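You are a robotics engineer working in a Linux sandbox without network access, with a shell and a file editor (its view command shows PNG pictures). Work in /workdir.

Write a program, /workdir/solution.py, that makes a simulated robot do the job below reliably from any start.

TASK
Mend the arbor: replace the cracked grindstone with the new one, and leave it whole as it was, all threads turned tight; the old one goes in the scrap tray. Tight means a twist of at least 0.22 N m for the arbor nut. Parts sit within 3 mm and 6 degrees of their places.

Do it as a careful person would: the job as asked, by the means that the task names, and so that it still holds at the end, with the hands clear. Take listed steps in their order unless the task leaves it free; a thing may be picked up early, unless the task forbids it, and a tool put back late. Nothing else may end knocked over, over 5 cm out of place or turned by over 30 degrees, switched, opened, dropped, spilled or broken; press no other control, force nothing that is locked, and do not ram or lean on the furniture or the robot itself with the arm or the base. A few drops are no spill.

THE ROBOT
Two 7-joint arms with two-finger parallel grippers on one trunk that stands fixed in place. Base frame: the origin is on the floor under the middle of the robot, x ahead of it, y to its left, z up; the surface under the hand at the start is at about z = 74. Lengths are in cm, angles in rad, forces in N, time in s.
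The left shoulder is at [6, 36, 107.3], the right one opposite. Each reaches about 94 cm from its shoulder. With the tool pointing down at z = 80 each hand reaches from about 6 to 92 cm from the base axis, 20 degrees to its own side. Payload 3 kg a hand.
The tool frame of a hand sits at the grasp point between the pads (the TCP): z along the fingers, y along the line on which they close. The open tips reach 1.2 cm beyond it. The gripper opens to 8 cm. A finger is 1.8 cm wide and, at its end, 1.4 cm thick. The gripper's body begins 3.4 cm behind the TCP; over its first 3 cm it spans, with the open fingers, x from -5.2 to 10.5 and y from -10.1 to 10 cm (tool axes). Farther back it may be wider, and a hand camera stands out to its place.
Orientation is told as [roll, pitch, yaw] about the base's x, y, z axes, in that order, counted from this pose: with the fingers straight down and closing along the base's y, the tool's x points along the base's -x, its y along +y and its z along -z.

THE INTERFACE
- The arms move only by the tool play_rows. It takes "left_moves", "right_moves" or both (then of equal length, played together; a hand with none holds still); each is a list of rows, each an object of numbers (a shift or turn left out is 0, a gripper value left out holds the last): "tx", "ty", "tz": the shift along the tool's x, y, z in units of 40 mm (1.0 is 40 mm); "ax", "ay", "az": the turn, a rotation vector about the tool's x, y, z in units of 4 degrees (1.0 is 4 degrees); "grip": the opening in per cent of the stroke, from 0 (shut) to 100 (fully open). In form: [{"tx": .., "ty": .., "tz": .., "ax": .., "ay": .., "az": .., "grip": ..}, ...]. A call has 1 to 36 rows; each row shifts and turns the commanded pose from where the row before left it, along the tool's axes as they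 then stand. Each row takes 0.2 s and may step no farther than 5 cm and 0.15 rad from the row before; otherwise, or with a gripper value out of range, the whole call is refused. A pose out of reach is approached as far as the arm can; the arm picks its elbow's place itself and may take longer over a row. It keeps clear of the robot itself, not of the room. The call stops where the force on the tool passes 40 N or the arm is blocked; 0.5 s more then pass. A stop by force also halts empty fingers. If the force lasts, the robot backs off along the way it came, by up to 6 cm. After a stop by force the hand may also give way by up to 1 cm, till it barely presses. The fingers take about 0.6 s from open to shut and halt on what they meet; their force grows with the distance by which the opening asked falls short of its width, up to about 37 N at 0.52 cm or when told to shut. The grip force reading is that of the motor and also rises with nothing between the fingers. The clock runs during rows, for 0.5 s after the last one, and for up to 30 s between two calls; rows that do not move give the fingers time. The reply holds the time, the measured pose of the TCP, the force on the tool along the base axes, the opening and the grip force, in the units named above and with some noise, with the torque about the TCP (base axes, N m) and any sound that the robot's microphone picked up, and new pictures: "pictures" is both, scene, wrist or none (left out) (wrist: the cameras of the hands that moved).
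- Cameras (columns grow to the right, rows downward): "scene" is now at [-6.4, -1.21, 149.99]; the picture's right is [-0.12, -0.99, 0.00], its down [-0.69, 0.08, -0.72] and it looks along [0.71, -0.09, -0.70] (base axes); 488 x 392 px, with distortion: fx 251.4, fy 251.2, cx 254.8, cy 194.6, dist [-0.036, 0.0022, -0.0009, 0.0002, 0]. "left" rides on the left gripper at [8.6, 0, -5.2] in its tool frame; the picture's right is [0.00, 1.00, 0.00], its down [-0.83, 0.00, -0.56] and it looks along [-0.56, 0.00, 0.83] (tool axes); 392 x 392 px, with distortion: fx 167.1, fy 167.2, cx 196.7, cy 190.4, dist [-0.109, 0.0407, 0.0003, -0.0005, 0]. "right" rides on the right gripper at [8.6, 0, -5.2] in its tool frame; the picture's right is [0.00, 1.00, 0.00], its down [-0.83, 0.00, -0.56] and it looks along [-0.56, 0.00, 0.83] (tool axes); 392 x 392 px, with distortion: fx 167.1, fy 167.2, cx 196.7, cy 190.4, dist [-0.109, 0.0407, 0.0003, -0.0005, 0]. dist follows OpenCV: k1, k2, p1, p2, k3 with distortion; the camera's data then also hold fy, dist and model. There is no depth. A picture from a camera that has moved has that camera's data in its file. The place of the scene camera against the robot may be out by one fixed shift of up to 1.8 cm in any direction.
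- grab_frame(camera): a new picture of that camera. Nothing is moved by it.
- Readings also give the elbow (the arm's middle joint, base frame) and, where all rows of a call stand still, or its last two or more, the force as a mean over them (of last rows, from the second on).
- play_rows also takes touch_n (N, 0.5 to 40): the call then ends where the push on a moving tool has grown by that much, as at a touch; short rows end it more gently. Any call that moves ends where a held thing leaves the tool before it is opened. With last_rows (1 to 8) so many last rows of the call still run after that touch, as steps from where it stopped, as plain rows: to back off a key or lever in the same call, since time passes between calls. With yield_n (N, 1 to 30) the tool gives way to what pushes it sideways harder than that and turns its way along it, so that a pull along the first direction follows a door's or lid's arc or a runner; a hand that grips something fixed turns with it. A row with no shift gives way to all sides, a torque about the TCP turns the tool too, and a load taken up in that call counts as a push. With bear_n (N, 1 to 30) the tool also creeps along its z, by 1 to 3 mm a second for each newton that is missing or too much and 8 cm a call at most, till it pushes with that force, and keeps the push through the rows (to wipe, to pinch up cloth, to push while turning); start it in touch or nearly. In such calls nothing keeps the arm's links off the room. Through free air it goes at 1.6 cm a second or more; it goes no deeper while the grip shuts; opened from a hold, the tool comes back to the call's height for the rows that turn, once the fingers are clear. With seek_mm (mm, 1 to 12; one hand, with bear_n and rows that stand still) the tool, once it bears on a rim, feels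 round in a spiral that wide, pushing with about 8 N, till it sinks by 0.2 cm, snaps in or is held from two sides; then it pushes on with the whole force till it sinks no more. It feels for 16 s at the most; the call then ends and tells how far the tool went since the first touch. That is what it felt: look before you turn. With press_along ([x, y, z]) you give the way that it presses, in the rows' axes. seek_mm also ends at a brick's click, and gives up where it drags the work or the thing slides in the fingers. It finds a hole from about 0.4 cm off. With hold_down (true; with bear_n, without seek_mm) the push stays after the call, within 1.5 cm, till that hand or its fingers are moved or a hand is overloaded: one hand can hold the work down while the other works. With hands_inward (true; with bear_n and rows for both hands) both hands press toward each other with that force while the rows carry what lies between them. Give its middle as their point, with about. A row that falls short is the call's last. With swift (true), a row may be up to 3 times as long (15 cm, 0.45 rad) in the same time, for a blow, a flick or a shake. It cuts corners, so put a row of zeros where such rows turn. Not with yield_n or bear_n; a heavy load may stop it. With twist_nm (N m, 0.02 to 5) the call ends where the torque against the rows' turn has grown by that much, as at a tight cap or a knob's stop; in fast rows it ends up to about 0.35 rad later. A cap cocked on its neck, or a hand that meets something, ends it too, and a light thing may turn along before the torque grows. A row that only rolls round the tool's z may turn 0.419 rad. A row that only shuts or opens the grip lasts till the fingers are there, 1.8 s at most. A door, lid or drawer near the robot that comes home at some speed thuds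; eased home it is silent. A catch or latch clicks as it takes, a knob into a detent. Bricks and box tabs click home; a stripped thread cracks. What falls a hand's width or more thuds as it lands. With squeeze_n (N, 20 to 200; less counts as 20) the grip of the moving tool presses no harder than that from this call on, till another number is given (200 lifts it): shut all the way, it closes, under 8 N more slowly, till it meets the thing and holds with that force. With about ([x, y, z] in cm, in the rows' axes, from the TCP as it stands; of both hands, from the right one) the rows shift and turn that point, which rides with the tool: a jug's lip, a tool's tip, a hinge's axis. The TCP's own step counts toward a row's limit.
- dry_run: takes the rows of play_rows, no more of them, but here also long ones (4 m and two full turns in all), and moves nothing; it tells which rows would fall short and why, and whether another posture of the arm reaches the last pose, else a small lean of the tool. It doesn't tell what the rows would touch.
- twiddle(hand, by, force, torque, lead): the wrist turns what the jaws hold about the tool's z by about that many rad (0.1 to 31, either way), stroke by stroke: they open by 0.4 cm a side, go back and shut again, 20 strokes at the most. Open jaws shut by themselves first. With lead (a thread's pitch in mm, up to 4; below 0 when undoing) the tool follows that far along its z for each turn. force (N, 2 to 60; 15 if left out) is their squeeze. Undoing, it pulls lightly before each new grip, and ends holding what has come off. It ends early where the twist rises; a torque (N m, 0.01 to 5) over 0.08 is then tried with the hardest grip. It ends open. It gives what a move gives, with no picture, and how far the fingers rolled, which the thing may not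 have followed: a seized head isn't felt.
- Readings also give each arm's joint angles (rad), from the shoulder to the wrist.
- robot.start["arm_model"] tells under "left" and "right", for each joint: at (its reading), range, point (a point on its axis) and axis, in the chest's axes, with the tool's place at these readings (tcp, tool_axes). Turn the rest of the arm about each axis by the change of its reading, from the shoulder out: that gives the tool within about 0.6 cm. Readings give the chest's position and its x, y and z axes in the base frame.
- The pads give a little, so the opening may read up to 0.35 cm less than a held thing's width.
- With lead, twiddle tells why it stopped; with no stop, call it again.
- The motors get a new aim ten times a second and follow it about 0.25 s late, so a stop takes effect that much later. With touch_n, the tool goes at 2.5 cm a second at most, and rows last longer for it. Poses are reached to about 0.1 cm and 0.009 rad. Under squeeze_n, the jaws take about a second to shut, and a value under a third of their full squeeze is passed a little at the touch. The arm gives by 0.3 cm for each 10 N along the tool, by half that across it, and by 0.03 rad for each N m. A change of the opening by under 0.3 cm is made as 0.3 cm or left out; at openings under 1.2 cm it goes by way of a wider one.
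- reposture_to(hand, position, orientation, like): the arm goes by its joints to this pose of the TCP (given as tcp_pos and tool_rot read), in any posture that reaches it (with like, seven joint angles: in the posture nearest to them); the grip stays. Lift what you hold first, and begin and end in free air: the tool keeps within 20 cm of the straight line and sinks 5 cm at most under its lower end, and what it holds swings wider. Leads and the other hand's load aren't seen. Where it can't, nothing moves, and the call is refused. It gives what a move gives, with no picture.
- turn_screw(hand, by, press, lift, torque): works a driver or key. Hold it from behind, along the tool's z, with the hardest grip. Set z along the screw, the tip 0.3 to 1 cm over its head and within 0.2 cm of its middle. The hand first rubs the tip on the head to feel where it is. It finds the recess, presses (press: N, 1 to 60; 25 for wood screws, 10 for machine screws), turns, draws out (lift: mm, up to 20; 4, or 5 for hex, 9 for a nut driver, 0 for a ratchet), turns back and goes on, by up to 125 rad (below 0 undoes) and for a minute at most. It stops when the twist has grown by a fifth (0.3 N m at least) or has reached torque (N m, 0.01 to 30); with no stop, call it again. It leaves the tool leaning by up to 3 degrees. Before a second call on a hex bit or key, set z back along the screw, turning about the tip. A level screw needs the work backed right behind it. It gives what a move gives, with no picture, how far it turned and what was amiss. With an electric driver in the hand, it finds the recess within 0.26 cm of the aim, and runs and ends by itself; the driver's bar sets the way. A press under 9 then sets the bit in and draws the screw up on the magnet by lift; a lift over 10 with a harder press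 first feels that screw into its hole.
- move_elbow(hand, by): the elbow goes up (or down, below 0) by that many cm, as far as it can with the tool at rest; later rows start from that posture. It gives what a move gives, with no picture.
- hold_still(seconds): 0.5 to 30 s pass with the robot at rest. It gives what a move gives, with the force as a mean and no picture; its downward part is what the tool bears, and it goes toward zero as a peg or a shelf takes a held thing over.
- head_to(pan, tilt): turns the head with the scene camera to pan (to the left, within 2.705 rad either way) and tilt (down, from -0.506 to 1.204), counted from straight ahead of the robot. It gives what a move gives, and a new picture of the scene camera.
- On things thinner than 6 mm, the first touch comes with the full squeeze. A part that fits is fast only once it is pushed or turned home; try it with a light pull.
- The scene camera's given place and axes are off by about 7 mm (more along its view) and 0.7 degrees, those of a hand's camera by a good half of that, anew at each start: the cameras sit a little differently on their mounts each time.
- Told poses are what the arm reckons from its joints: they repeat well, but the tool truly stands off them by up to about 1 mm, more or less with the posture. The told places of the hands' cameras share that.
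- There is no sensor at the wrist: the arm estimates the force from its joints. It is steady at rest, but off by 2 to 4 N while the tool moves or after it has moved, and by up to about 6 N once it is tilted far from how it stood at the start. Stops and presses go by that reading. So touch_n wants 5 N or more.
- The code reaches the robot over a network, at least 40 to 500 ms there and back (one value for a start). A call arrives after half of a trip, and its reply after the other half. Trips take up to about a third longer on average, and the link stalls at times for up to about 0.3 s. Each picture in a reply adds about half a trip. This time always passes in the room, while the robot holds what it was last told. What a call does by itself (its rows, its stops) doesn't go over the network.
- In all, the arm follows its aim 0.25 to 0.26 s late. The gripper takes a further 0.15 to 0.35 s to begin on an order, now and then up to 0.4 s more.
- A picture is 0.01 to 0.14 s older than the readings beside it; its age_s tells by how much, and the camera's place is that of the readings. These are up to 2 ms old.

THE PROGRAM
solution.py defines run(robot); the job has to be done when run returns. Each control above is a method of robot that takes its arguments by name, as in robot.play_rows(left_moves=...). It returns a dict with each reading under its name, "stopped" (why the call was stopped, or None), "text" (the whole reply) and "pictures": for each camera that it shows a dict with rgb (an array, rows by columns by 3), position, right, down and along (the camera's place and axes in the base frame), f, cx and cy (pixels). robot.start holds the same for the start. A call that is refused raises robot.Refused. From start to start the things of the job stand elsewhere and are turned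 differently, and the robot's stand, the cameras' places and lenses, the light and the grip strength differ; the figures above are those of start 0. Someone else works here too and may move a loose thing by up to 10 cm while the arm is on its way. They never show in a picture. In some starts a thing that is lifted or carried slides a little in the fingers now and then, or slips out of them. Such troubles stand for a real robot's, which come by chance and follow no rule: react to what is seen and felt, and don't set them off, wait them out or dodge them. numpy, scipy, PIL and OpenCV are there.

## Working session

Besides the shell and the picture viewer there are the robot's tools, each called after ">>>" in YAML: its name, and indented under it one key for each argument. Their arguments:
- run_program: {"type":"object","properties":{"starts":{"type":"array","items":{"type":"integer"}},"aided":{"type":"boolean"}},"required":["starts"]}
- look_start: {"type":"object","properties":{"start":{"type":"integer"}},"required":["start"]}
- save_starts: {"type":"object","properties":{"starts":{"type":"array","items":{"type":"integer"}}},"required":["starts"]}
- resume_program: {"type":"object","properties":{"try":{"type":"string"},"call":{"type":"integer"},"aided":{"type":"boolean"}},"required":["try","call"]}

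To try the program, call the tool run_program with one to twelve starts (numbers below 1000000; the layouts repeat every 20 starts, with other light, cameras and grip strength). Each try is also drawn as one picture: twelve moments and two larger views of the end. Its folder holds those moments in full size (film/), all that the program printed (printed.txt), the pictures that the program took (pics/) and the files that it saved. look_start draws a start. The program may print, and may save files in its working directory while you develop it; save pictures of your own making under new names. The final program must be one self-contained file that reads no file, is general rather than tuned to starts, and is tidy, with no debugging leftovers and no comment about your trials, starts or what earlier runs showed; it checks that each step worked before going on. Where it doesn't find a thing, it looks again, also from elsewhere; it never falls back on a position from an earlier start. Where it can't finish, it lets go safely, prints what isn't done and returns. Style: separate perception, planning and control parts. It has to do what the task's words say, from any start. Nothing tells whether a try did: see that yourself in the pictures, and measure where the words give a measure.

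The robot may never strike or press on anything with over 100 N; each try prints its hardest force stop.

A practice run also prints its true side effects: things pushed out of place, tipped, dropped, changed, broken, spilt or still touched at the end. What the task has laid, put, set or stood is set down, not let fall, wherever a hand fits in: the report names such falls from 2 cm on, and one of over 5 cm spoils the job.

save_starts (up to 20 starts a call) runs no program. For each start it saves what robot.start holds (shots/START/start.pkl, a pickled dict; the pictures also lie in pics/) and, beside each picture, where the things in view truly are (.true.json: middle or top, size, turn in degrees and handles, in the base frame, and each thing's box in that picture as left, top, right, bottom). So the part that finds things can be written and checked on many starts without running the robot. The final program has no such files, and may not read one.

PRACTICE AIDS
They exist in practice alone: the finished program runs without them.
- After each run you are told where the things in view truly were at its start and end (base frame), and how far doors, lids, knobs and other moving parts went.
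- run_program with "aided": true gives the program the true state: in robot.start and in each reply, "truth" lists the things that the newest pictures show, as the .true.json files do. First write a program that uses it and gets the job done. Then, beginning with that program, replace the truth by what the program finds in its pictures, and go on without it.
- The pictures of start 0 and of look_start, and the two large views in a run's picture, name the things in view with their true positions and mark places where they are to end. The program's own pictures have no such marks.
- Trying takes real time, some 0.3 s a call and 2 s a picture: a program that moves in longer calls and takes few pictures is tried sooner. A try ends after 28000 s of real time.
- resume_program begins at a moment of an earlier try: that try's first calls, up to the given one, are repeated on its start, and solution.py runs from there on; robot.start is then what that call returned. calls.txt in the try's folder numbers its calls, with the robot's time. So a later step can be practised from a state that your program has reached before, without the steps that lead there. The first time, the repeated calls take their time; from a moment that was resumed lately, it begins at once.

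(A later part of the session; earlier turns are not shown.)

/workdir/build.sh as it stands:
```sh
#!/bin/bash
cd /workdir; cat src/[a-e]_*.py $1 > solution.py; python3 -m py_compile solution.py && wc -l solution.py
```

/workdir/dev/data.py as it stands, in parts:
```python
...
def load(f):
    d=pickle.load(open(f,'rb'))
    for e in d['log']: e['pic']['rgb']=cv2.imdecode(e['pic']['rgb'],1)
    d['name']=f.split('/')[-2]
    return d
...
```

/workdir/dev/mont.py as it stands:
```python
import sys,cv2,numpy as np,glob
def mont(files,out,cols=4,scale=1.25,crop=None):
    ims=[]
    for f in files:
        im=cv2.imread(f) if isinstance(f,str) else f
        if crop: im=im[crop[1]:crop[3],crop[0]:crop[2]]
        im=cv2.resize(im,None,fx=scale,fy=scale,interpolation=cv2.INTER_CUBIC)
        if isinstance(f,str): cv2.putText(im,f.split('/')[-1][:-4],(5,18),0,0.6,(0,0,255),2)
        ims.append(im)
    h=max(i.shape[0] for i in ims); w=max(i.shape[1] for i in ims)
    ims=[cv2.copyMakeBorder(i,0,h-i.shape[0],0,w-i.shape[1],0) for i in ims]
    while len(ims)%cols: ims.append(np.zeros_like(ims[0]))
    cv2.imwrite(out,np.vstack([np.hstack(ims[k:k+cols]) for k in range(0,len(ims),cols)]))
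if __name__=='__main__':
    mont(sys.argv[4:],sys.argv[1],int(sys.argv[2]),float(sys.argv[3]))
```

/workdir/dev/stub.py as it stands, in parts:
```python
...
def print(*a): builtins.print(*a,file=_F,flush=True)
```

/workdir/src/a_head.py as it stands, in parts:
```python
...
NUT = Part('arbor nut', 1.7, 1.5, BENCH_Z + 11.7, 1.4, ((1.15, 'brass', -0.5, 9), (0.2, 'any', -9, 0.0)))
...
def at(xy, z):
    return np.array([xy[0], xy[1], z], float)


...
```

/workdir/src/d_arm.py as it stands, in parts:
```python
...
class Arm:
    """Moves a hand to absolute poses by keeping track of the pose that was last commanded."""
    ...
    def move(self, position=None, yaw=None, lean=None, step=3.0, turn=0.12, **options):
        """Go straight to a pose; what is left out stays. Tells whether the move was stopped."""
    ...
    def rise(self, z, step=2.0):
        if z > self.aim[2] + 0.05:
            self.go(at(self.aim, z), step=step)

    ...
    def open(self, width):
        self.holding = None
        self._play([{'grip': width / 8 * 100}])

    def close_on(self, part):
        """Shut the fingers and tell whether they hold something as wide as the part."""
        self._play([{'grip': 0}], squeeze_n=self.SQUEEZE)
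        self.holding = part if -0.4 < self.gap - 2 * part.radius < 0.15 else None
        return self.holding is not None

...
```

```bash
cd /workdir && for s in 0 4 5 9 12 13 15 18; do echo "== $s"; grep -E "cw|last|DONE|TROUBLE|SLIP|FELL" runs/018_start$s/notes.txt | cut -c1-150; done; cat dev/data.py; cat dev/p3.py
```

```text
== 0
  SLIP arbor nut at [ 65.13 -25.28  90.5 ] t 201.6 ['head pan, tilt: [-0.12, 0.771]', 'heard: thud', 'stopped in row 10 (right hand): the held thing l
  FELL to [65.5, -24.6, 74.7] tilt 0
  SLIP cracked grindstone at [57.53 14.07 90.62] t 291.6 ['head pan, tilt: [-0.12, 0.771]', 'heard: thud', 'stopped in row 1 (right hand): the held th
  FELL to [57.2, 14.4, 75.2] tilt 0
  SLIP cracked grindstone at [57.5  14.09 89.67] t 349.3 ['head pan, tilt: [-0.12, 0.771]', 'heard: thud', 'stopped in row 7 (left hand): the held thi
  FELL to [61.4, 17.0, 75.2] tilt 0
  SLIP new grindstone at [ 57.06 -19.29  88.39] t 404.9 ['chest axes: [[1.0, 0.0, 0.0], [0.0, 1.0, 0.0], [0.0, 0.0, 1.0]]', 'head pan, tilt: [-0.12, 0
  FELL to [56.8, -18.6, 75.2] tilt 0
  SLIP new grindstone at [ 56.81 -18.61  84.34] t 421.5 ['chest axes: [[1.0, 0.0, 0.0001], [0.0, 1.0, 0.0], [-0.0001, 0.0, 1.0]]', 'head pan, tilt: [-
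  FELL to [56.8, -18.5, 75.2] tilt 0
  SLIP arbor nut at [ 65.42 -25.45  83.54] t 526.1 ['chest axes: [[1.0, 0.0, -0.0001], [0.0, 1.0, 0.0], [0.0001, 0.0, 1.0]]', 'head pan, tilt: [-0.12,
  FELL to [65.6, -24.6, 74.7] tilt 0
  cw 0 False 87.82 0.2 -1.0
  cw 1 False 87.75 0.14 -1.0
  cw 14 True 87.18 -0.1 -0.292
  last False -0.5 0.28 37.1
DONE 730.8
== 4
  cw 0 False 87.82 0.06 -1.0
  cw 1 False 87.76 0.03 -1.0
  cw 14 True 87.15 -0.35 -0.494
  last False -0.5 0.24 37.0
DONE 629.4
== 5
TROUBLE the right arm met something on its way -0.0, 107.28]
== 9
  cw 0 True 87.92 0.25 -0.548
  last False -0.5 0.08 32.7
DONE 471.1
== 12
  cw 0 False 87.65 0.07 -1.0
  cw 1 False 87.64 0.07 -1.0
  cw 6 True 87.39 0.07 -0.309
  last False -0.5 0.14 36.9
DONE 553.6
== 13
TROUBLE the left arm does not reach [ 81.2  10.4 105. ] _joint angles: [0.175, -0.606, -0.056, 2.573, -0.033, 1.173, 0.136]
== 15
  cw 0 False 87.8 0.04 -1.0
  cw 1 False 87.74 0.0 -1.0
  cw 14 True 87.07 -0.09 -0.23
  last True -0.002 0.11 36.7
DONE 646.5
== 18
  SLIP cracked grindstone at [ 56.48 -15.93  86.24] t 295.6 ['chest axes: [[1.0, 0.0, 0.0002], [0.0, 1.0, 0.0], [-0.0002, 0.0, 1.0]]', 'head pan, tilt
  FELL to [56.5, -16.0, 82.2] tilt 0
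  SLIP steel flange at [ 45.46 -27.03  90.56] t 385.3 ['head pan, tilt: [-0.138, 0.855]', 'heard: thud', 'stopped in row 8 (right hand): the held thin
  FELL to [45.6, -26.9, 74.4] tilt 0
  SLIP steel flange at [ 45.58 -26.85  84.54] t 405.4 ['chest axes: [[1.0, -0.0001, -0.0001], [0.0001, 1.0, 0.0001], [0.0001, -0.0001, 1.0]]', 'head p
  FELL to [45.6, -26.6, 74.4] tilt 0
  SLIP arbor nut at [ 56.41 -31.49  83.62] t 492.1 ['chest axes: [[1.0, 0.0, 0.0], [0.0, 1.0, -0.0001], [0.0, 0.0001, 1.0]]', 'head pan, tilt: [-0.138
  FELL to [56.8, -31.3, 74.7] tilt 0
  cw 0 False 87.82 0.21 -1.0
  cw 1 False 87.82 0.18 -1.0
  cw 14 True 87.1 -0.18 -0.49
  last True 0.476 -0.19 45.3
DONE 718.6
import sys,glob,pickle,cv2,numpy as np,types
sys.path.insert(0,'/workdir/dev')
from mont import mont
S=types.ModuleType('S'); sys.modules['S']=S
exec(compile(''.join(open(f).read() for f in sorted(glob.glob('/workdir/src/[a-e]_*.py'))),'S','exec'),S.__dict__)
def runs(pat='*'): return sorted(glob.glob(f'/workdir/runs/{pat}/log.pkl'))
def load(f):
    d=pickle.load(open(f,'rb'))
    for e in d['log']: e['pic']['rgb']=cv2.imdecode(e['pic']['rgb'],1)
    d['name']=f.split('/')[-2]
    return d
def things(e,name):
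    return [t for t in e.get('truth') or [] if t['name']==name and not (name=='steel flange' and abs(t['centre'][2]-80.45)<0.12 and t['tilt']<1)]
PARTS={p.name:p for p in (S.NUT,S.SLEEVE,S.FLANGE,S.OLD_STONE,S.NEW_STONE)}
import sys; sys.path.insert(0,'/workdir/dev')
from data import *
np.set_printoptions(suppress=True,precision=2,linewidth=200)
R={}
for f in runs():
    d=load(f); L=d['log']; V=[S.View(e['pic']) for e in L[:7]]
    m,p,err=S.calibrate(V,S.NUT,S.at(d['axis'],S.NUT.seat))
    for i,e in enumerate(L):
        if e['side']!='right': continue
        v=S.View(e['pic'],m)
        rgb=e['pic']['rgb'].astype(np.float32); log=np.log(cv2.GaussianBlur(rgb,(0,0),0.7)+4)
        g=log[...,1]-(log[...,0]+log[...,2])/2; w=(log[...,0]-log[...,2])/2; b=(g>0.07)&(abs(w)<0.2)
        g+=0.13-np.median(g[b]); w-=np.median(w[b]); li=log.max(2)
        for name,part in PARTS.items():
            for t in things(e,name):
                px=v.project(t['centre'])
                if t['foot_top_z'][0]>74.6 or e['holding']==name or not(25<px[0]<367 and 25<px[1]<222) or S.distance(t['centre'],e['tcp'])>23: continue
                if name=='new grindstone' and S.distance(t['centre'],d['axis'])<10 and e['tag']!='pick_up': continue
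                pl,o=S.fit_outline(v,part,S.at(t['centre'],t['foot_top_z'][0]),(0.25,0.25,0)); top=pl+(0,0,part.height)
                su=v.project(v.circle(pl,part.radius+0.6,12,part.height)); ls=np.median(v.read(li,su))
                for r in [x for x,_ in part.face]+[0.25]:
                    px=v.project(v.circle(top,r,10))
                    R.setdefault((name,'tray' if t['foot_top_z'][0]>74.2 else '',r),[]).append([np.median(v.read(g,px)),np.median(v.read(w,px)),np.median(v.read(li,px))-ls,np.ptp(v.read(li,px))])
for k in sorted(R):
    a=np.array(R[k]); q=np.percentile(a,[0,50,100],axis=0).T
    print(k,len(a),'green',q[0],'warm',q[1],'light',q[2],'ptp',q[3])
```

```bash
cd /workdir && python3 - <<'E'
import pickle,glob,numpy as np
for s in range(20):
    d=pickle.load(open(f'shots/{s}/start.pkl','rb'))
    print(s,d['left_tcp_pos'],d['left_tool_rot'][2],d['right_tcp_pos'],d['right_tool_rot'][2],np.round(d['right_joint angles'],2)[[0,2,4,6]],d['head pan, tilt'])
print(d.keys())
E
tail -12 runs/018_start15/calls.txt | cut -c1-260
```

```text
0 [59.37, 15.55, 105.63] 0.0 [49.0, -30.66, 108.67] -0.004 [0.04 0.08 0.03 0.1 ] [-0.12, 0.771]
1 [52.65, 16.71, 108.13] 0.0 [49.25, -38.88, 106.77] 0.002 [-0.06 -0.   -0.   -0.06] [0.079, 0.887]
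2 [64.71, 12.52, 106.02] 0.0 [49.81, -36.6, 110.25] 0.002 [-0.02  0.    0.   -0.02] [-0.262, 0.817]
3 [54.7, 19.89, 114.94] 0.0 [54.17, -33.96, 104.89] 0.0 [0.04 0.   0.   0.04] [-0.075, 0.784]
4 [68.09, 12.05, 114.15] 0.0 [52.23, -33.63, 106.29] -0.002 [0.01 0.04 0.01 0.04] [-0.021, 0.838]
5 [56.08, 0.27, 109.39] 0.0 [52.6, -41.83, 109.75] 0.0 [-0.12 -0.01 -0.   -0.12] [-0.119, 1.093]
6 [52.06, 13.46, 113.84] 0.0 [55.47, -38.67, 105.42] 0.003 [-0.06  0.01  0.   -0.06] [-0.262, 0.586]
7 [48.51, 0.76, 111.92] 0.0 [46.7, -36.72, 115.32] 0.002 [ 0.02 -0.04 -0.02 -0.  ] [-0.283, 0.81]
8 [60.67, 21.38, 112.58] 0.0 [56.99, -30.52, 109.25] 0.0 [0.05 0.06 0.01 0.1 ] [-0.042, 0.768]
9 [51.83, 14.92, 113.72] 0.0 [50.09, -34.31, 107.03] 0.0 [0.03 0.   0.   0.04] [0.288, 0.962]
10 [67.12, 11.7, 109.92] 0.002 [53.42, -35.38, 109.4] 0.0 [0.01 0.   0.   0.01] [-0.072, 0.803]
11 [33.39, 3.04, 114.35] -0.002 [42.04, -31.03, 110.69] 0.0 [0.04 0.08 0.05 0.09] [-0.063, 0.944]
12 [48.93, 17.08, 114.24] 0.0 [49.48, -29.98, 111.29] 0.0 [0.05 0.08 0.03 0.11] [-0.129, 0.627]
13 [65.52, 12.97, 112.67] 0.0 [54.74, -24.96, 113.8] 0.0 [0.12 0.1  0.02 0.21] [-0.065, 0.705]
14 [55.25, 14.98, 111.63] -0.002 [48.81, -35.16, 114.21] 0.002 [ 0.05 -0.03 -0.01  0.03] [-0.23, 0.834]
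15 [54.74, 9.33, 114.09] 0.0 [54.52, -34.69, 104.8] 0.002 [0.02 0.   0.   0.03] [-0.173, 0.771]
16 [58.86, 16.8, 112.19] 0.0 [57.78, -36.18, 111.05] 0.002 [-0.01  0.01  0.   -0.  ] [-0.141, 0.792]
17 [51.83, 9.29, 114.63] 0.002 [51.12, -28.1, 113.83] 0.0 [0.08 0.08 0.03 0.15] [-0.236, 1.108]
18 [48.58, 0.37, 107.02] 0.002 [40.57, -36.41, 114.47] 0.0 [ 0.05 -0.05 -0.03  0.02] [-0.138, 0.855]
19 [63.99, 18.74, 109.63] 0.0 [46.88, -29.89, 114.12] 0.002 [0.05 0.09 0.04 0.11] [0.005, 0.81]
dict_keys(['stopped', 'text', 't', 'left_tcp_pos', 'left_tool_rot', 'left_force', 'left_moment', 'left_finger_gap', 'left_grasp_force', 'left_joint angles', 'left_elbow', 'right_tcp_pos', 'right_tool_rot', 'right_force', 'right_moment', 'right_finger_gap', 'right_grasp_force', 'right_joint angles', 'right_elbow', 'chest position', 'chest axes', 'head pan, tilt', 'pictures', 'arm_model'])
318 626.4 s play_rows
319 627.6 s play_rows
320 628.6 s play_rows
321 630.0 s play_rows
322 632.6 s play_rows
323 638.6 s play_rows
324 640.7 s play_rows
325 641.9 s play_rows
326 642.9 s play_rows
327 643.8 s play_rows
328 644.0 s grab_frame
329 646.5 s play_rows
```

```bash
cd /workdir && tail -26 runs/018_start15/calls.txt | head -16 | cut -c1-100; cat > dev/t2.py <<'E'

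def run(robot):
    A=Arm(robot,'right'); ax=np.array([71.56,-21.0])
    def nut():
        t=[t for t in robot.grab_frame(camera='right')['truth'] if t['name']=='arbor nut'][0]
        return t['yaw']
    z=87.12
    for k in range(4):
        A.open(4.5); A.move(at(ax,z),step=0.3); A.move(yaw=1.2,turn=0.3); A.close_on(NUT)
        out=[(nut(),A.reading['right_moment'][2])]
        for i in range(1,15):
            A.move(yaw=1.2-0.15*i,turn=0.05); out.append((nut(),A.reading['right_moment'][2]))
        print(k,A.reading['right_grasp_force'],' '.join('%d:%.2f'%o for o in out))
    A.open(5); A.rise(95)
E
./build.sh dev/t2.py
```

```text
304 593.2 s play_rows
305 594.1 s play_rows
306 596.6 s play_rows
307 598.5 s play_rows
308 603.8 s play_rows
309 605.2 s play_rows
310 606.2 s play_rows
311 608.5 s play_rows
312 610.2 s play_rows
313 615.3 s play_rows
314 616.6 s play_rows
315 617.7 s play_rows
316 620.1 s play_rows
317 621.9 s play_rows
318 626.4 s play_rows
319 627.6 s play_rows
750 solution.py
```

>>> resume_program:
  try: "018_start15"
  call: 311
  aided: true

```text
start 15: the program ran to its end; ended at 740 s after 134 calls; force stops 0; side effects: none; picture: runs/022_start15/film.png
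truly, at the start (base frame, cm): new grindstone middle [78.0, -26.4, 75.2], turned 161.0 degrees; steel flange middle [71.5, -21.0, 83.8], turned -90.0 degrees; spacer sleeve middle [71.5, -21.0, 85.0], turned -90.0 degrees; arbor nut middle [71.5, -21.0, 86.4], turned -90.0 degrees; cracked grindstone middle [71.5, -21.0, 82.1], turned -90.0 degrees; arbor tray top [69.9, 1.9, 74.4], turned -80.0 degrees; polish bar middle [64.0, 18.5, 74.8], turned 3.0 degrees; scrap tray middle [69.9, 1.9, 75.5], turned -80.0 degrees
truly, at the end (base frame, cm): new grindstone middle [71.6, -21.0, 82.1], turned 161.0 degrees; steel flange middle [71.6, -21.0, 83.8], turned -90.0 degrees; spacer sleeve middle [71.6, -21.0, 85.0], turned -91.0 degrees; arbor nut middle [71.5, -21.0, 86.4], turned -126.0 degrees; cracked grindstone middle [70.0, 2.1, 75.6], turned -33.0 degrees; arbor tray top [69.9, 1.9, 74.4], turned -80.0 degrees; leaflet middle [94.9, -29.9, 87.3], turned -90.0 degrees; scrap tray middle [69.9, 1.9, 75.5], turned -80.0 degrees; brown mailer right front ear middle [55.3, 39.9, 74.1], turned to -0.0 degrees (shut 90.0, open 0.0); brown mailer front wall middle [55.2, 52.0, 74.1], turned to -0.0 degrees (shut 90.0, open 0.0); brown mailer right outer wall middle [64.7, 38.5, 74.1], turned to -0.0 degrees (shut 90.0, open 0.0); brown mailer right wall top middle [64.7, 34.5, 74.1], turned to 0.0 degrees (shut 90.0, open 0.0); brown mailer right inner wall middle [64.7, 30.6, 74.1], turned to 0.0 degrees (shut 90.0, open 0.0); brown mailer middle [64.7, 52.0, 74.1], turned -90.0 degrees
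truly, parts that move: brown mailer right front ear turns from 90 (shut) to 0 (open) degrees: -0 at the start, -0 to -0 on the way, -0 at the end; brown mailer front wall turns from 90 (shut) to 0 (open) degrees: -0 at the start, -0 to -0 on the way, -0 at the end; brown mailer right outer wall turns from 90 (shut) to 0 (open) degrees: -0 at the start, -0 to -0 on the way, -0 at the end; brown mailer right wall top turns from 90 (shut) to 0 (open) degrees: 0 at the start, 0 to 0 on the way, 0 at the end; brown mailer right inner wall turns from 90 (shut) to 0 (open) degrees: 0 at the start, 0 to 0 on the way, 0 at the end
0 36.6 98:0.06 89:0.16 81:0.07 72:-0.03 63:-0.04 55:0.02 46:0.03 38:0.03 29:0.06 20:0.07 12:0.12 3:0.12 -5:0.07 -14:0.01 -23:0.14
1 36.9 -23:0.03 -31:0.06 -40:0.08 -48:0.06 -57:0.05 -66:0.02 -74:0.10 -83:0.10 -91:0.14 -100:0.16 -108:0.19 -117:0.28 -119:0.25 -122:0.44 -123:0.12
2 36.9 -123:-0.16 -123:0.34 -124:0.24 -124:0.32 -124:0.22 -124:0.26 -124:0.41 -124:0.32 -124:0.43 -124:0.19 -124:0.40 -124:0.18 -125:0.31 -125:0.35 -125:0.24
3 36.4 -125:0.19 -125:0.48 -125:0.20 -125:0.44 -125:0.30 -125:0.33 -125:0.37 -125:0.24 -126:0.39 -126:0.39 -126:0.51 -126:0.31 -126:0.37 -126:0.35 -126:0.28
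```

```bash
cd /workdir && cat > dev/t2.py <<'E'

def run(robot):
    import pickle
    A=Arm(robot,'right'); ax=np.array([71.56,-21.0])
    def nut():
        t=[t for t in robot.grab_frame(camera='right')['truth'] if t['name']=='arbor nut'][0]
        return t['yaw']
    z=87.12
    A.open(4.5); A.move(at(ax,z),step=0.3); A.move(yaw=1.2,turn=0.3); A.close_on(NUT); A.move(yaw=-1.0)
    A.open(4.5); A.move(yaw=1.2,turn=0.3); A.close_on(NUT)
    out=[]
    for rep in range(3):
        y=A.yaw
        for i in range(1,44):
            A.move(yaw=y-0.05*i,turn=0.05); out.append((rep,1,nut(),A.reading['right_moment'][2],A.reading['right_tool_rot'][2]-A.yaw))
        y=A.yaw
        for i in range(1,36):
            A.move(yaw=y+0.05*i,turn=0.05); out.append((rep,-1,nut(),A.reading['right_moment'][2],A.reading['right_tool_rot'][2]-A.yaw))
        A.open(4.5); A.move(yaw=1.2,turn=0.3); A.close_on(NUT)
    pickle.dump(out,open('out.pkl','wb'))
    A.open(5); A.rise(95)
E
./build.sh dev/t2.py
```

```text
757 solution.py
```

>>> resume_program:
  try: "018_start15"
  call: 311
  aided: true

```text
start 15: the program ran to its end; ended at 989 s after 487 calls; force stops 0; side effects: none; picture: runs/023_start15/film.png
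truly, at the start (base frame, cm): new grindstone middle [78.0, -26.4, 75.2], turned 161.0 degrees; steel flange middle [71.5, -21.0, 83.8], turned -90.0 degrees; spacer sleeve middle [71.5, -21.0, 85.0], turned -90.0 degrees; arbor nut middle [71.5, -21.0, 86.4], turned -90.0 degrees; cracked grindstone middle [71.5, -21.0, 82.1], turned -90.0 degrees; arbor tray top [69.9, 1.9, 74.4], turned -80.0 degrees; polish bar middle [64.0, 18.5, 74.8], turned 3.0 degrees; scrap tray middle [69.9, 1.9, 75.5], turned -80.0 degrees
truly, at the end (base frame, cm): new grindstone middle [71.6, -21.0, 82.2], turned 161.0 degrees; steel flange middle [71.6, -21.0, 83.9], turned -90.0 degrees; spacer sleeve middle [71.6, -21.0, 85.0], turned -91.0 degrees; arbor nut middle [71.5, -21.0, 86.5], turned -23.0 degrees; cracked grindstone middle [70.0, 2.1, 75.6], turned -33.0 degrees; arbor tray top [69.9, 1.9, 74.4], turned -80.0 degrees; leaflet middle [94.9, -29.9, 87.3], turned -90.0 degrees; scrap tray middle [69.9, 1.9, 75.5], turned -80.0 degrees; brown mailer right front ear middle [55.3, 39.9, 74.1], turned to -0.0 degrees (shut 90.0, open 0.0); brown mailer front wall middle [55.2, 52.0, 74.1], turned to -0.0 degrees (shut 90.0, open 0.0); brown mailer right outer wall middle [64.7, 38.5, 74.1], turned to -0.0 degrees (shut 90.0, open 0.0); brown mailer right wall top middle [64.7, 34.5, 74.1], turned to 0.0 degrees (shut 90.0, open 0.0); brown mailer right inner wall middle [64.7, 30.6, 74.1], turned to 0.0 degrees (shut 90.0, open 0.0); brown mailer middle [64.7, 52.0, 74.1], turned -90.0 degrees
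truly, parts that move: brown mailer right front ear turns from 90 (shut) to 0 (open) degrees: -0 at the start, -0 to -0 on the way, -0 at the end; brown mailer front wall turns from 90 (shut) to 0 (open) degrees: -0 at the start, -0 to -0 on the way, -0 at the end; brown mailer right outer wall turns from 90 (shut) to 0 (open) degrees: -0 at the start, -0 to -0 on the way, -0 at the end; brown mailer right wall top turns from 90 (shut) to 0 (open) degrees: 0 at the start, 0 to 0 on the way, 0 at the end; brown mailer right inner wall turns from 90 (shut) to 0 (open) degrees: 0 at the start, 0 to 0 on the way, 0 at the end
```

```bash
cd /workdir && python3 - <<'E'
import pickle,numpy as np
o=np.array(pickle.load(open('runs/023_start15/out.pkl','rb')))
for d in (1,-1):
    a=o[o[:,1]==d]
    print('dir',d)
    for lo in list(range(-130,-80,5))+[-80,-60,-40,-20]:
        hi=lo+5 if lo<-80 else lo+20
        m=(a[:,2]>=lo)&(a[:,2]<hi)
        if m.any(): print('  ',lo,hi,m.sum(),'M %.3f sd %.2f'%(a[m,3].mean(),a[m,3].std()),'yawerr %.4f'%a[m,4].mean())
print(o[o[:,0]==0][30:60,2:4].tolist())
E
```

```text
dir 1
   -125 -120 26 M 0.295 sd 0.12 yawerr 0.0085
   -120 -115 10 M 0.354 sd 0.10 yawerr 0.0084
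   -115 -110 5 M 0.184 sd 0.04 yawerr 0.0070
   -110 -105 5 M 0.150 sd 0.05 yawerr 0.0040
   -105 -100 5 M 0.116 sd 0.08 yawerr 0.0028
   -100 -95 6 M 0.108 sd 0.06 yawerr 0.0023
   -95 -90 6 M 0.137 sd 0.04 yawerr 0.0008
   -90 -85 4 M 0.085 sd 0.03 yawerr 0.0023
   -85 -80 6 M 0.083 sd 0.04 yawerr -0.0003
   -80 -60 20 M 0.064 sd 0.06 yawerr -0.0005
   -60 -40 21 M 0.013 sd 0.04 yawerr -0.0009
   -40 -20 15 M 0.016 sd 0.04 yawerr -0.0009
dir -1
   -125 -120 3 M -0.267 sd 0.11 yawerr -0.0100
   -120 -115 4 M -0.180 sd 0.10 yawerr -0.0065
   -115 -110 6 M -0.100 sd 0.08 yawerr -0.0067
   -110 -105 5 M -0.092 sd 0.03 yawerr -0.0040
   -105 -100 6 M -0.027 sd 0.08 yawerr -0.0025
   -100 -95 4 M -0.015 sd 0.01 yawerr -0.0035
   -95 -90 5 M 0.020 sd 0.04 yawerr -0.0016
   -90 -85 6 M 0.063 sd 0.02 yawerr -0.0020
   -85 -80 4 M 0.068 sd 0.02 yawerr -0.0030
   -80 -60 21 M 0.010 sd 0.06 yawerr -0.0024
   -60 -40 21 M 0.001 sd 0.07 yawerr -0.0028
   -40 -20 20 M 0.025 sd 0.05 yawerr -0.0038
[[-116.0, 0.28], [-118.0, 0.35], [-120.0, 0.29], [-122.0, 0.23], [-124.0, 0.5], [-124.0, 0.23], [-124.0, 0.12], [-124.0, 0.26], [-124.0, 0.33], [-124.0, 0.33], [-124.0, 0.18], [-124.0, 0.2], [-124.0, 0.02], [-122.0, -0.35], [-119.0, -0.29], [-116.0, -0.03], [-113.0, -0.04], [-111.0, -0.1], [-108.0, -0.11], [-105.0, -0.11], [-102.0, 0.14], [-99.0, 0.0], [-96.0, 0.0], [-93.0, 0.05], [-90.0, 0.06], [-87.0, 0.07], [-85.0, 0.1], [-82.0, 0.07], [-79.0, 0.06], [-76.0, 0.01]]
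```

```bash
cd /workdir && grep -h -E "aim error|SEEK| on |down|INHAND|touched|MISSED" runs/018_start{0,4,15,18}/notes.txt | tr '\n' ';' | cut -c1-3500; echo; cat dev/e10.py; cat dev/p2.py | head -40
```

```text
  INHAND lift_off arbor nut [-0.25  0.   -0.08] 0;  down True -0.029999999999995364;  down True 0.059999999999993836;  down True 0.039999999999997815;  down True -0.10000000000000586;  down True 0.019999999999998685;  aim error [ 0.02 -0.02];  on new grindstone -0.13;  aim error [-0.13 -0.03];  on steel flange -0.1;  aim error [0.03 0.04];  on spacer sleeve -0.05;  aim error [0.04 0.1 ];  on arbor nut 0.03;  down True -0.050000000000005596;  down True -0.009999999999999343;  down True -0.04000000000000048;  down True 0.00999999999999357;  aim error [0.05 0.02];  on new grindstone 0.1;  INHAND put_on new grindstone [ 0.07 -0.04  0.05] 3;  aim error [-0.01  0.03];  on steel flange -0.08;  aim error [-0.03 -0.04];  on spacer sleeve -0.05;  aim error [ 0.   -0.07];  on arbor nut 0.01;  down True -0.04000000000000048;  down True 0.009999999999996678;  down True 0.020000000000001794;  down True -0.020000000000007567;  aim error [0.06 0.04];  on new grindstone 0.03;  aim error [-0.03  0.  ];  SEEK [ 71.51 -21.    87.67];  on steel flange -0.09;  aim error [0.04 0.01];  on spacer sleeve -0.05;  aim error [0.   0.02];  on arbor nut -0.01;  down True -0.02000000000000446;  down True 0.020000000000001794;  down True 0.03000000000000691;  down True -0.050000000000008704;  aim error [-0.05  0.03];  on new grindstone -0.05;  aim error [-0.11 -0.03];  on steel flange -0.05;  aim error [0.07 0.05];  SEEK [ 56.5  -15.94  87.8 ];  INHAND put_on spacer sleeve [-0.1   0.04  0.1 ] 2;  on spacer sleeve 0.06;  aim error [-0.09  0.01];  on arbor nut -0.01;

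def run(robot):
    A=Arm(robot,'right'); L=Arm(robot,'left')
    L.go([55,30,110],quiet=True); L.go([55,22,108],ori(-np.pi/2,0.97))
    A.go([55,-12,98],ori(0),quiet=True); L.snap(); pickle.dump(A.last,open('a0.pkl','wb'))
    A.go([55,-12,98],ori(np.pi/2),quiet=True); L.snap(); pickle.dump(A.last,open('a1.pkl','wb'))
    for tw in (0.05,0.1,0.15,0.2,0.25):
        A.go(A.cp,ori(0.3),quiet=True);A.go(A.cp,ori(0.6),quiet=True); A.go(A.cp,ori(-0.3),astep=0.05,twist_nm=tw,quiet=True); print(tw,A.last['stopped'])
    L.go([50,35,110],ori(0),quiet=True)
    # probe the back of the hand against the old stone (r 2.8, z 80.9..83.4) and the nut
    c=np.array([71.5,-11.0,0])
    for z,y in ((78.0,0),(76.0,0),(78.0,-6)):
        A.go([58,-11+y,92],ori(0),quiet=True,grip=30); A.go([60,-11+y,z+4],quiet=True); A.go([61,-11+y,z],quiet=True)
        A.go([66.5,-11+y,z],step=0.15,touch_n=7); A.go([60,-11+y,z],quiet=True); A.go([60,-11+y,92],quiet=True)
import sys; sys.path.insert(0,'/workdir/dev')
from data import *
from multiprocessing import Pool
cv2.setNumThreads(1)
np.set_printoptions(suppress=True,precision=2,linewidth=200)
def one(f):
    d=load(f); L=d['log']; V=[S.View(e['pic']) for e in L[:7]]
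    m,p,err=S.calibrate(V,S.NUT,S.at(d['axis'],S.NUT.seat)); out=[]
    mounts={'right':m,'left':None}
    for i,e in enumerate(L):
        if e['tag'] in ('lift_off','put_on') and i%3: continue
        if e['side']=='left' or e['holding'] and e['tag']=='pick_up': continue
        v=S.View(e['pic'],mounts[e['side']])
        for name,part in PARTS.items():
            ts=[t for t in things(e,name) if t['foot_top_z'][0]<74.6 and e['holding']!=name]
            found=S.find_part(v,part,S.at(e['tcp'],74),24)
            hit=None
            for o,c,pl in found:
                if any(S.distance(pl,t['centre'])<1.0 for t in things(e,name)): hit=hit or (o,c,pl)
                else: out.append(('F',name,d['name'],i,e['tag'],o,c,pl,v.project(pl),e['tcp'][2]))
            for t in ts:
                px=v.project(t['centre'])
                if e['side']=='right' and S.distance(t['centre'],e['tcp'])<23 and 15<px[0]<377 and 15<px[1]<232:
                    out.append(('T',name,d['name'],i,e['tag'],*(hit[:2] if hit else (0,0)),(hit[2]-S.at(t['centre'],74)) if hit else np.array(t['centre']),px,e['tcp'][2],S.distance(t['centre'],e['tcp']),t['foot_top_z'][0],e['side']))
    return out
if __name__=='__main__':
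    R=sum(Pool(2).map(one,runs(sys.argv[1] if len(sys.argv)>1 else '*')),[]); pickle.dump(R,open('/tmp/p2.pkl','wb'))
    for name in PARTS:
        T=[r for r in R if r[0]=='T' and r[1]==name]; F=[r for r in R if r[0]=='F' and r[1]==name]
        print('==',name,len(T),'outline',np.percentile([r[5] for r in T],[5,10,25,50]),'colour',np.percentile([r[6] for r in T],[5,10,25,50]),'false',len(F))
        N=[r for r in T if r[10]<2 and r[9]<84 and r[12]=='right' and r[11]<74.1]
        if N: print('  near',len(N),'min o',round(min(r[5] for r in N),2),'min c',round(min(r[6] for r in N),2),'err',np.abs([r[7] for r in N]).max(0),np.mean([r[7] for r in N],0))
        for r in sorted(T,key=lambda r:r[5]*r[6])[:5]: print('  T',*r[2:5],'%.2f %.2f'%r[5:7],r[7],r[8].round(),r[9])
        for r in sorted(F,key=lambda r:-r[5]*r[6])[:5]: print('  F',*r[2:5],'%.2f %.2f'%r[5:7],r[7],r[8].round(),r[9])
```

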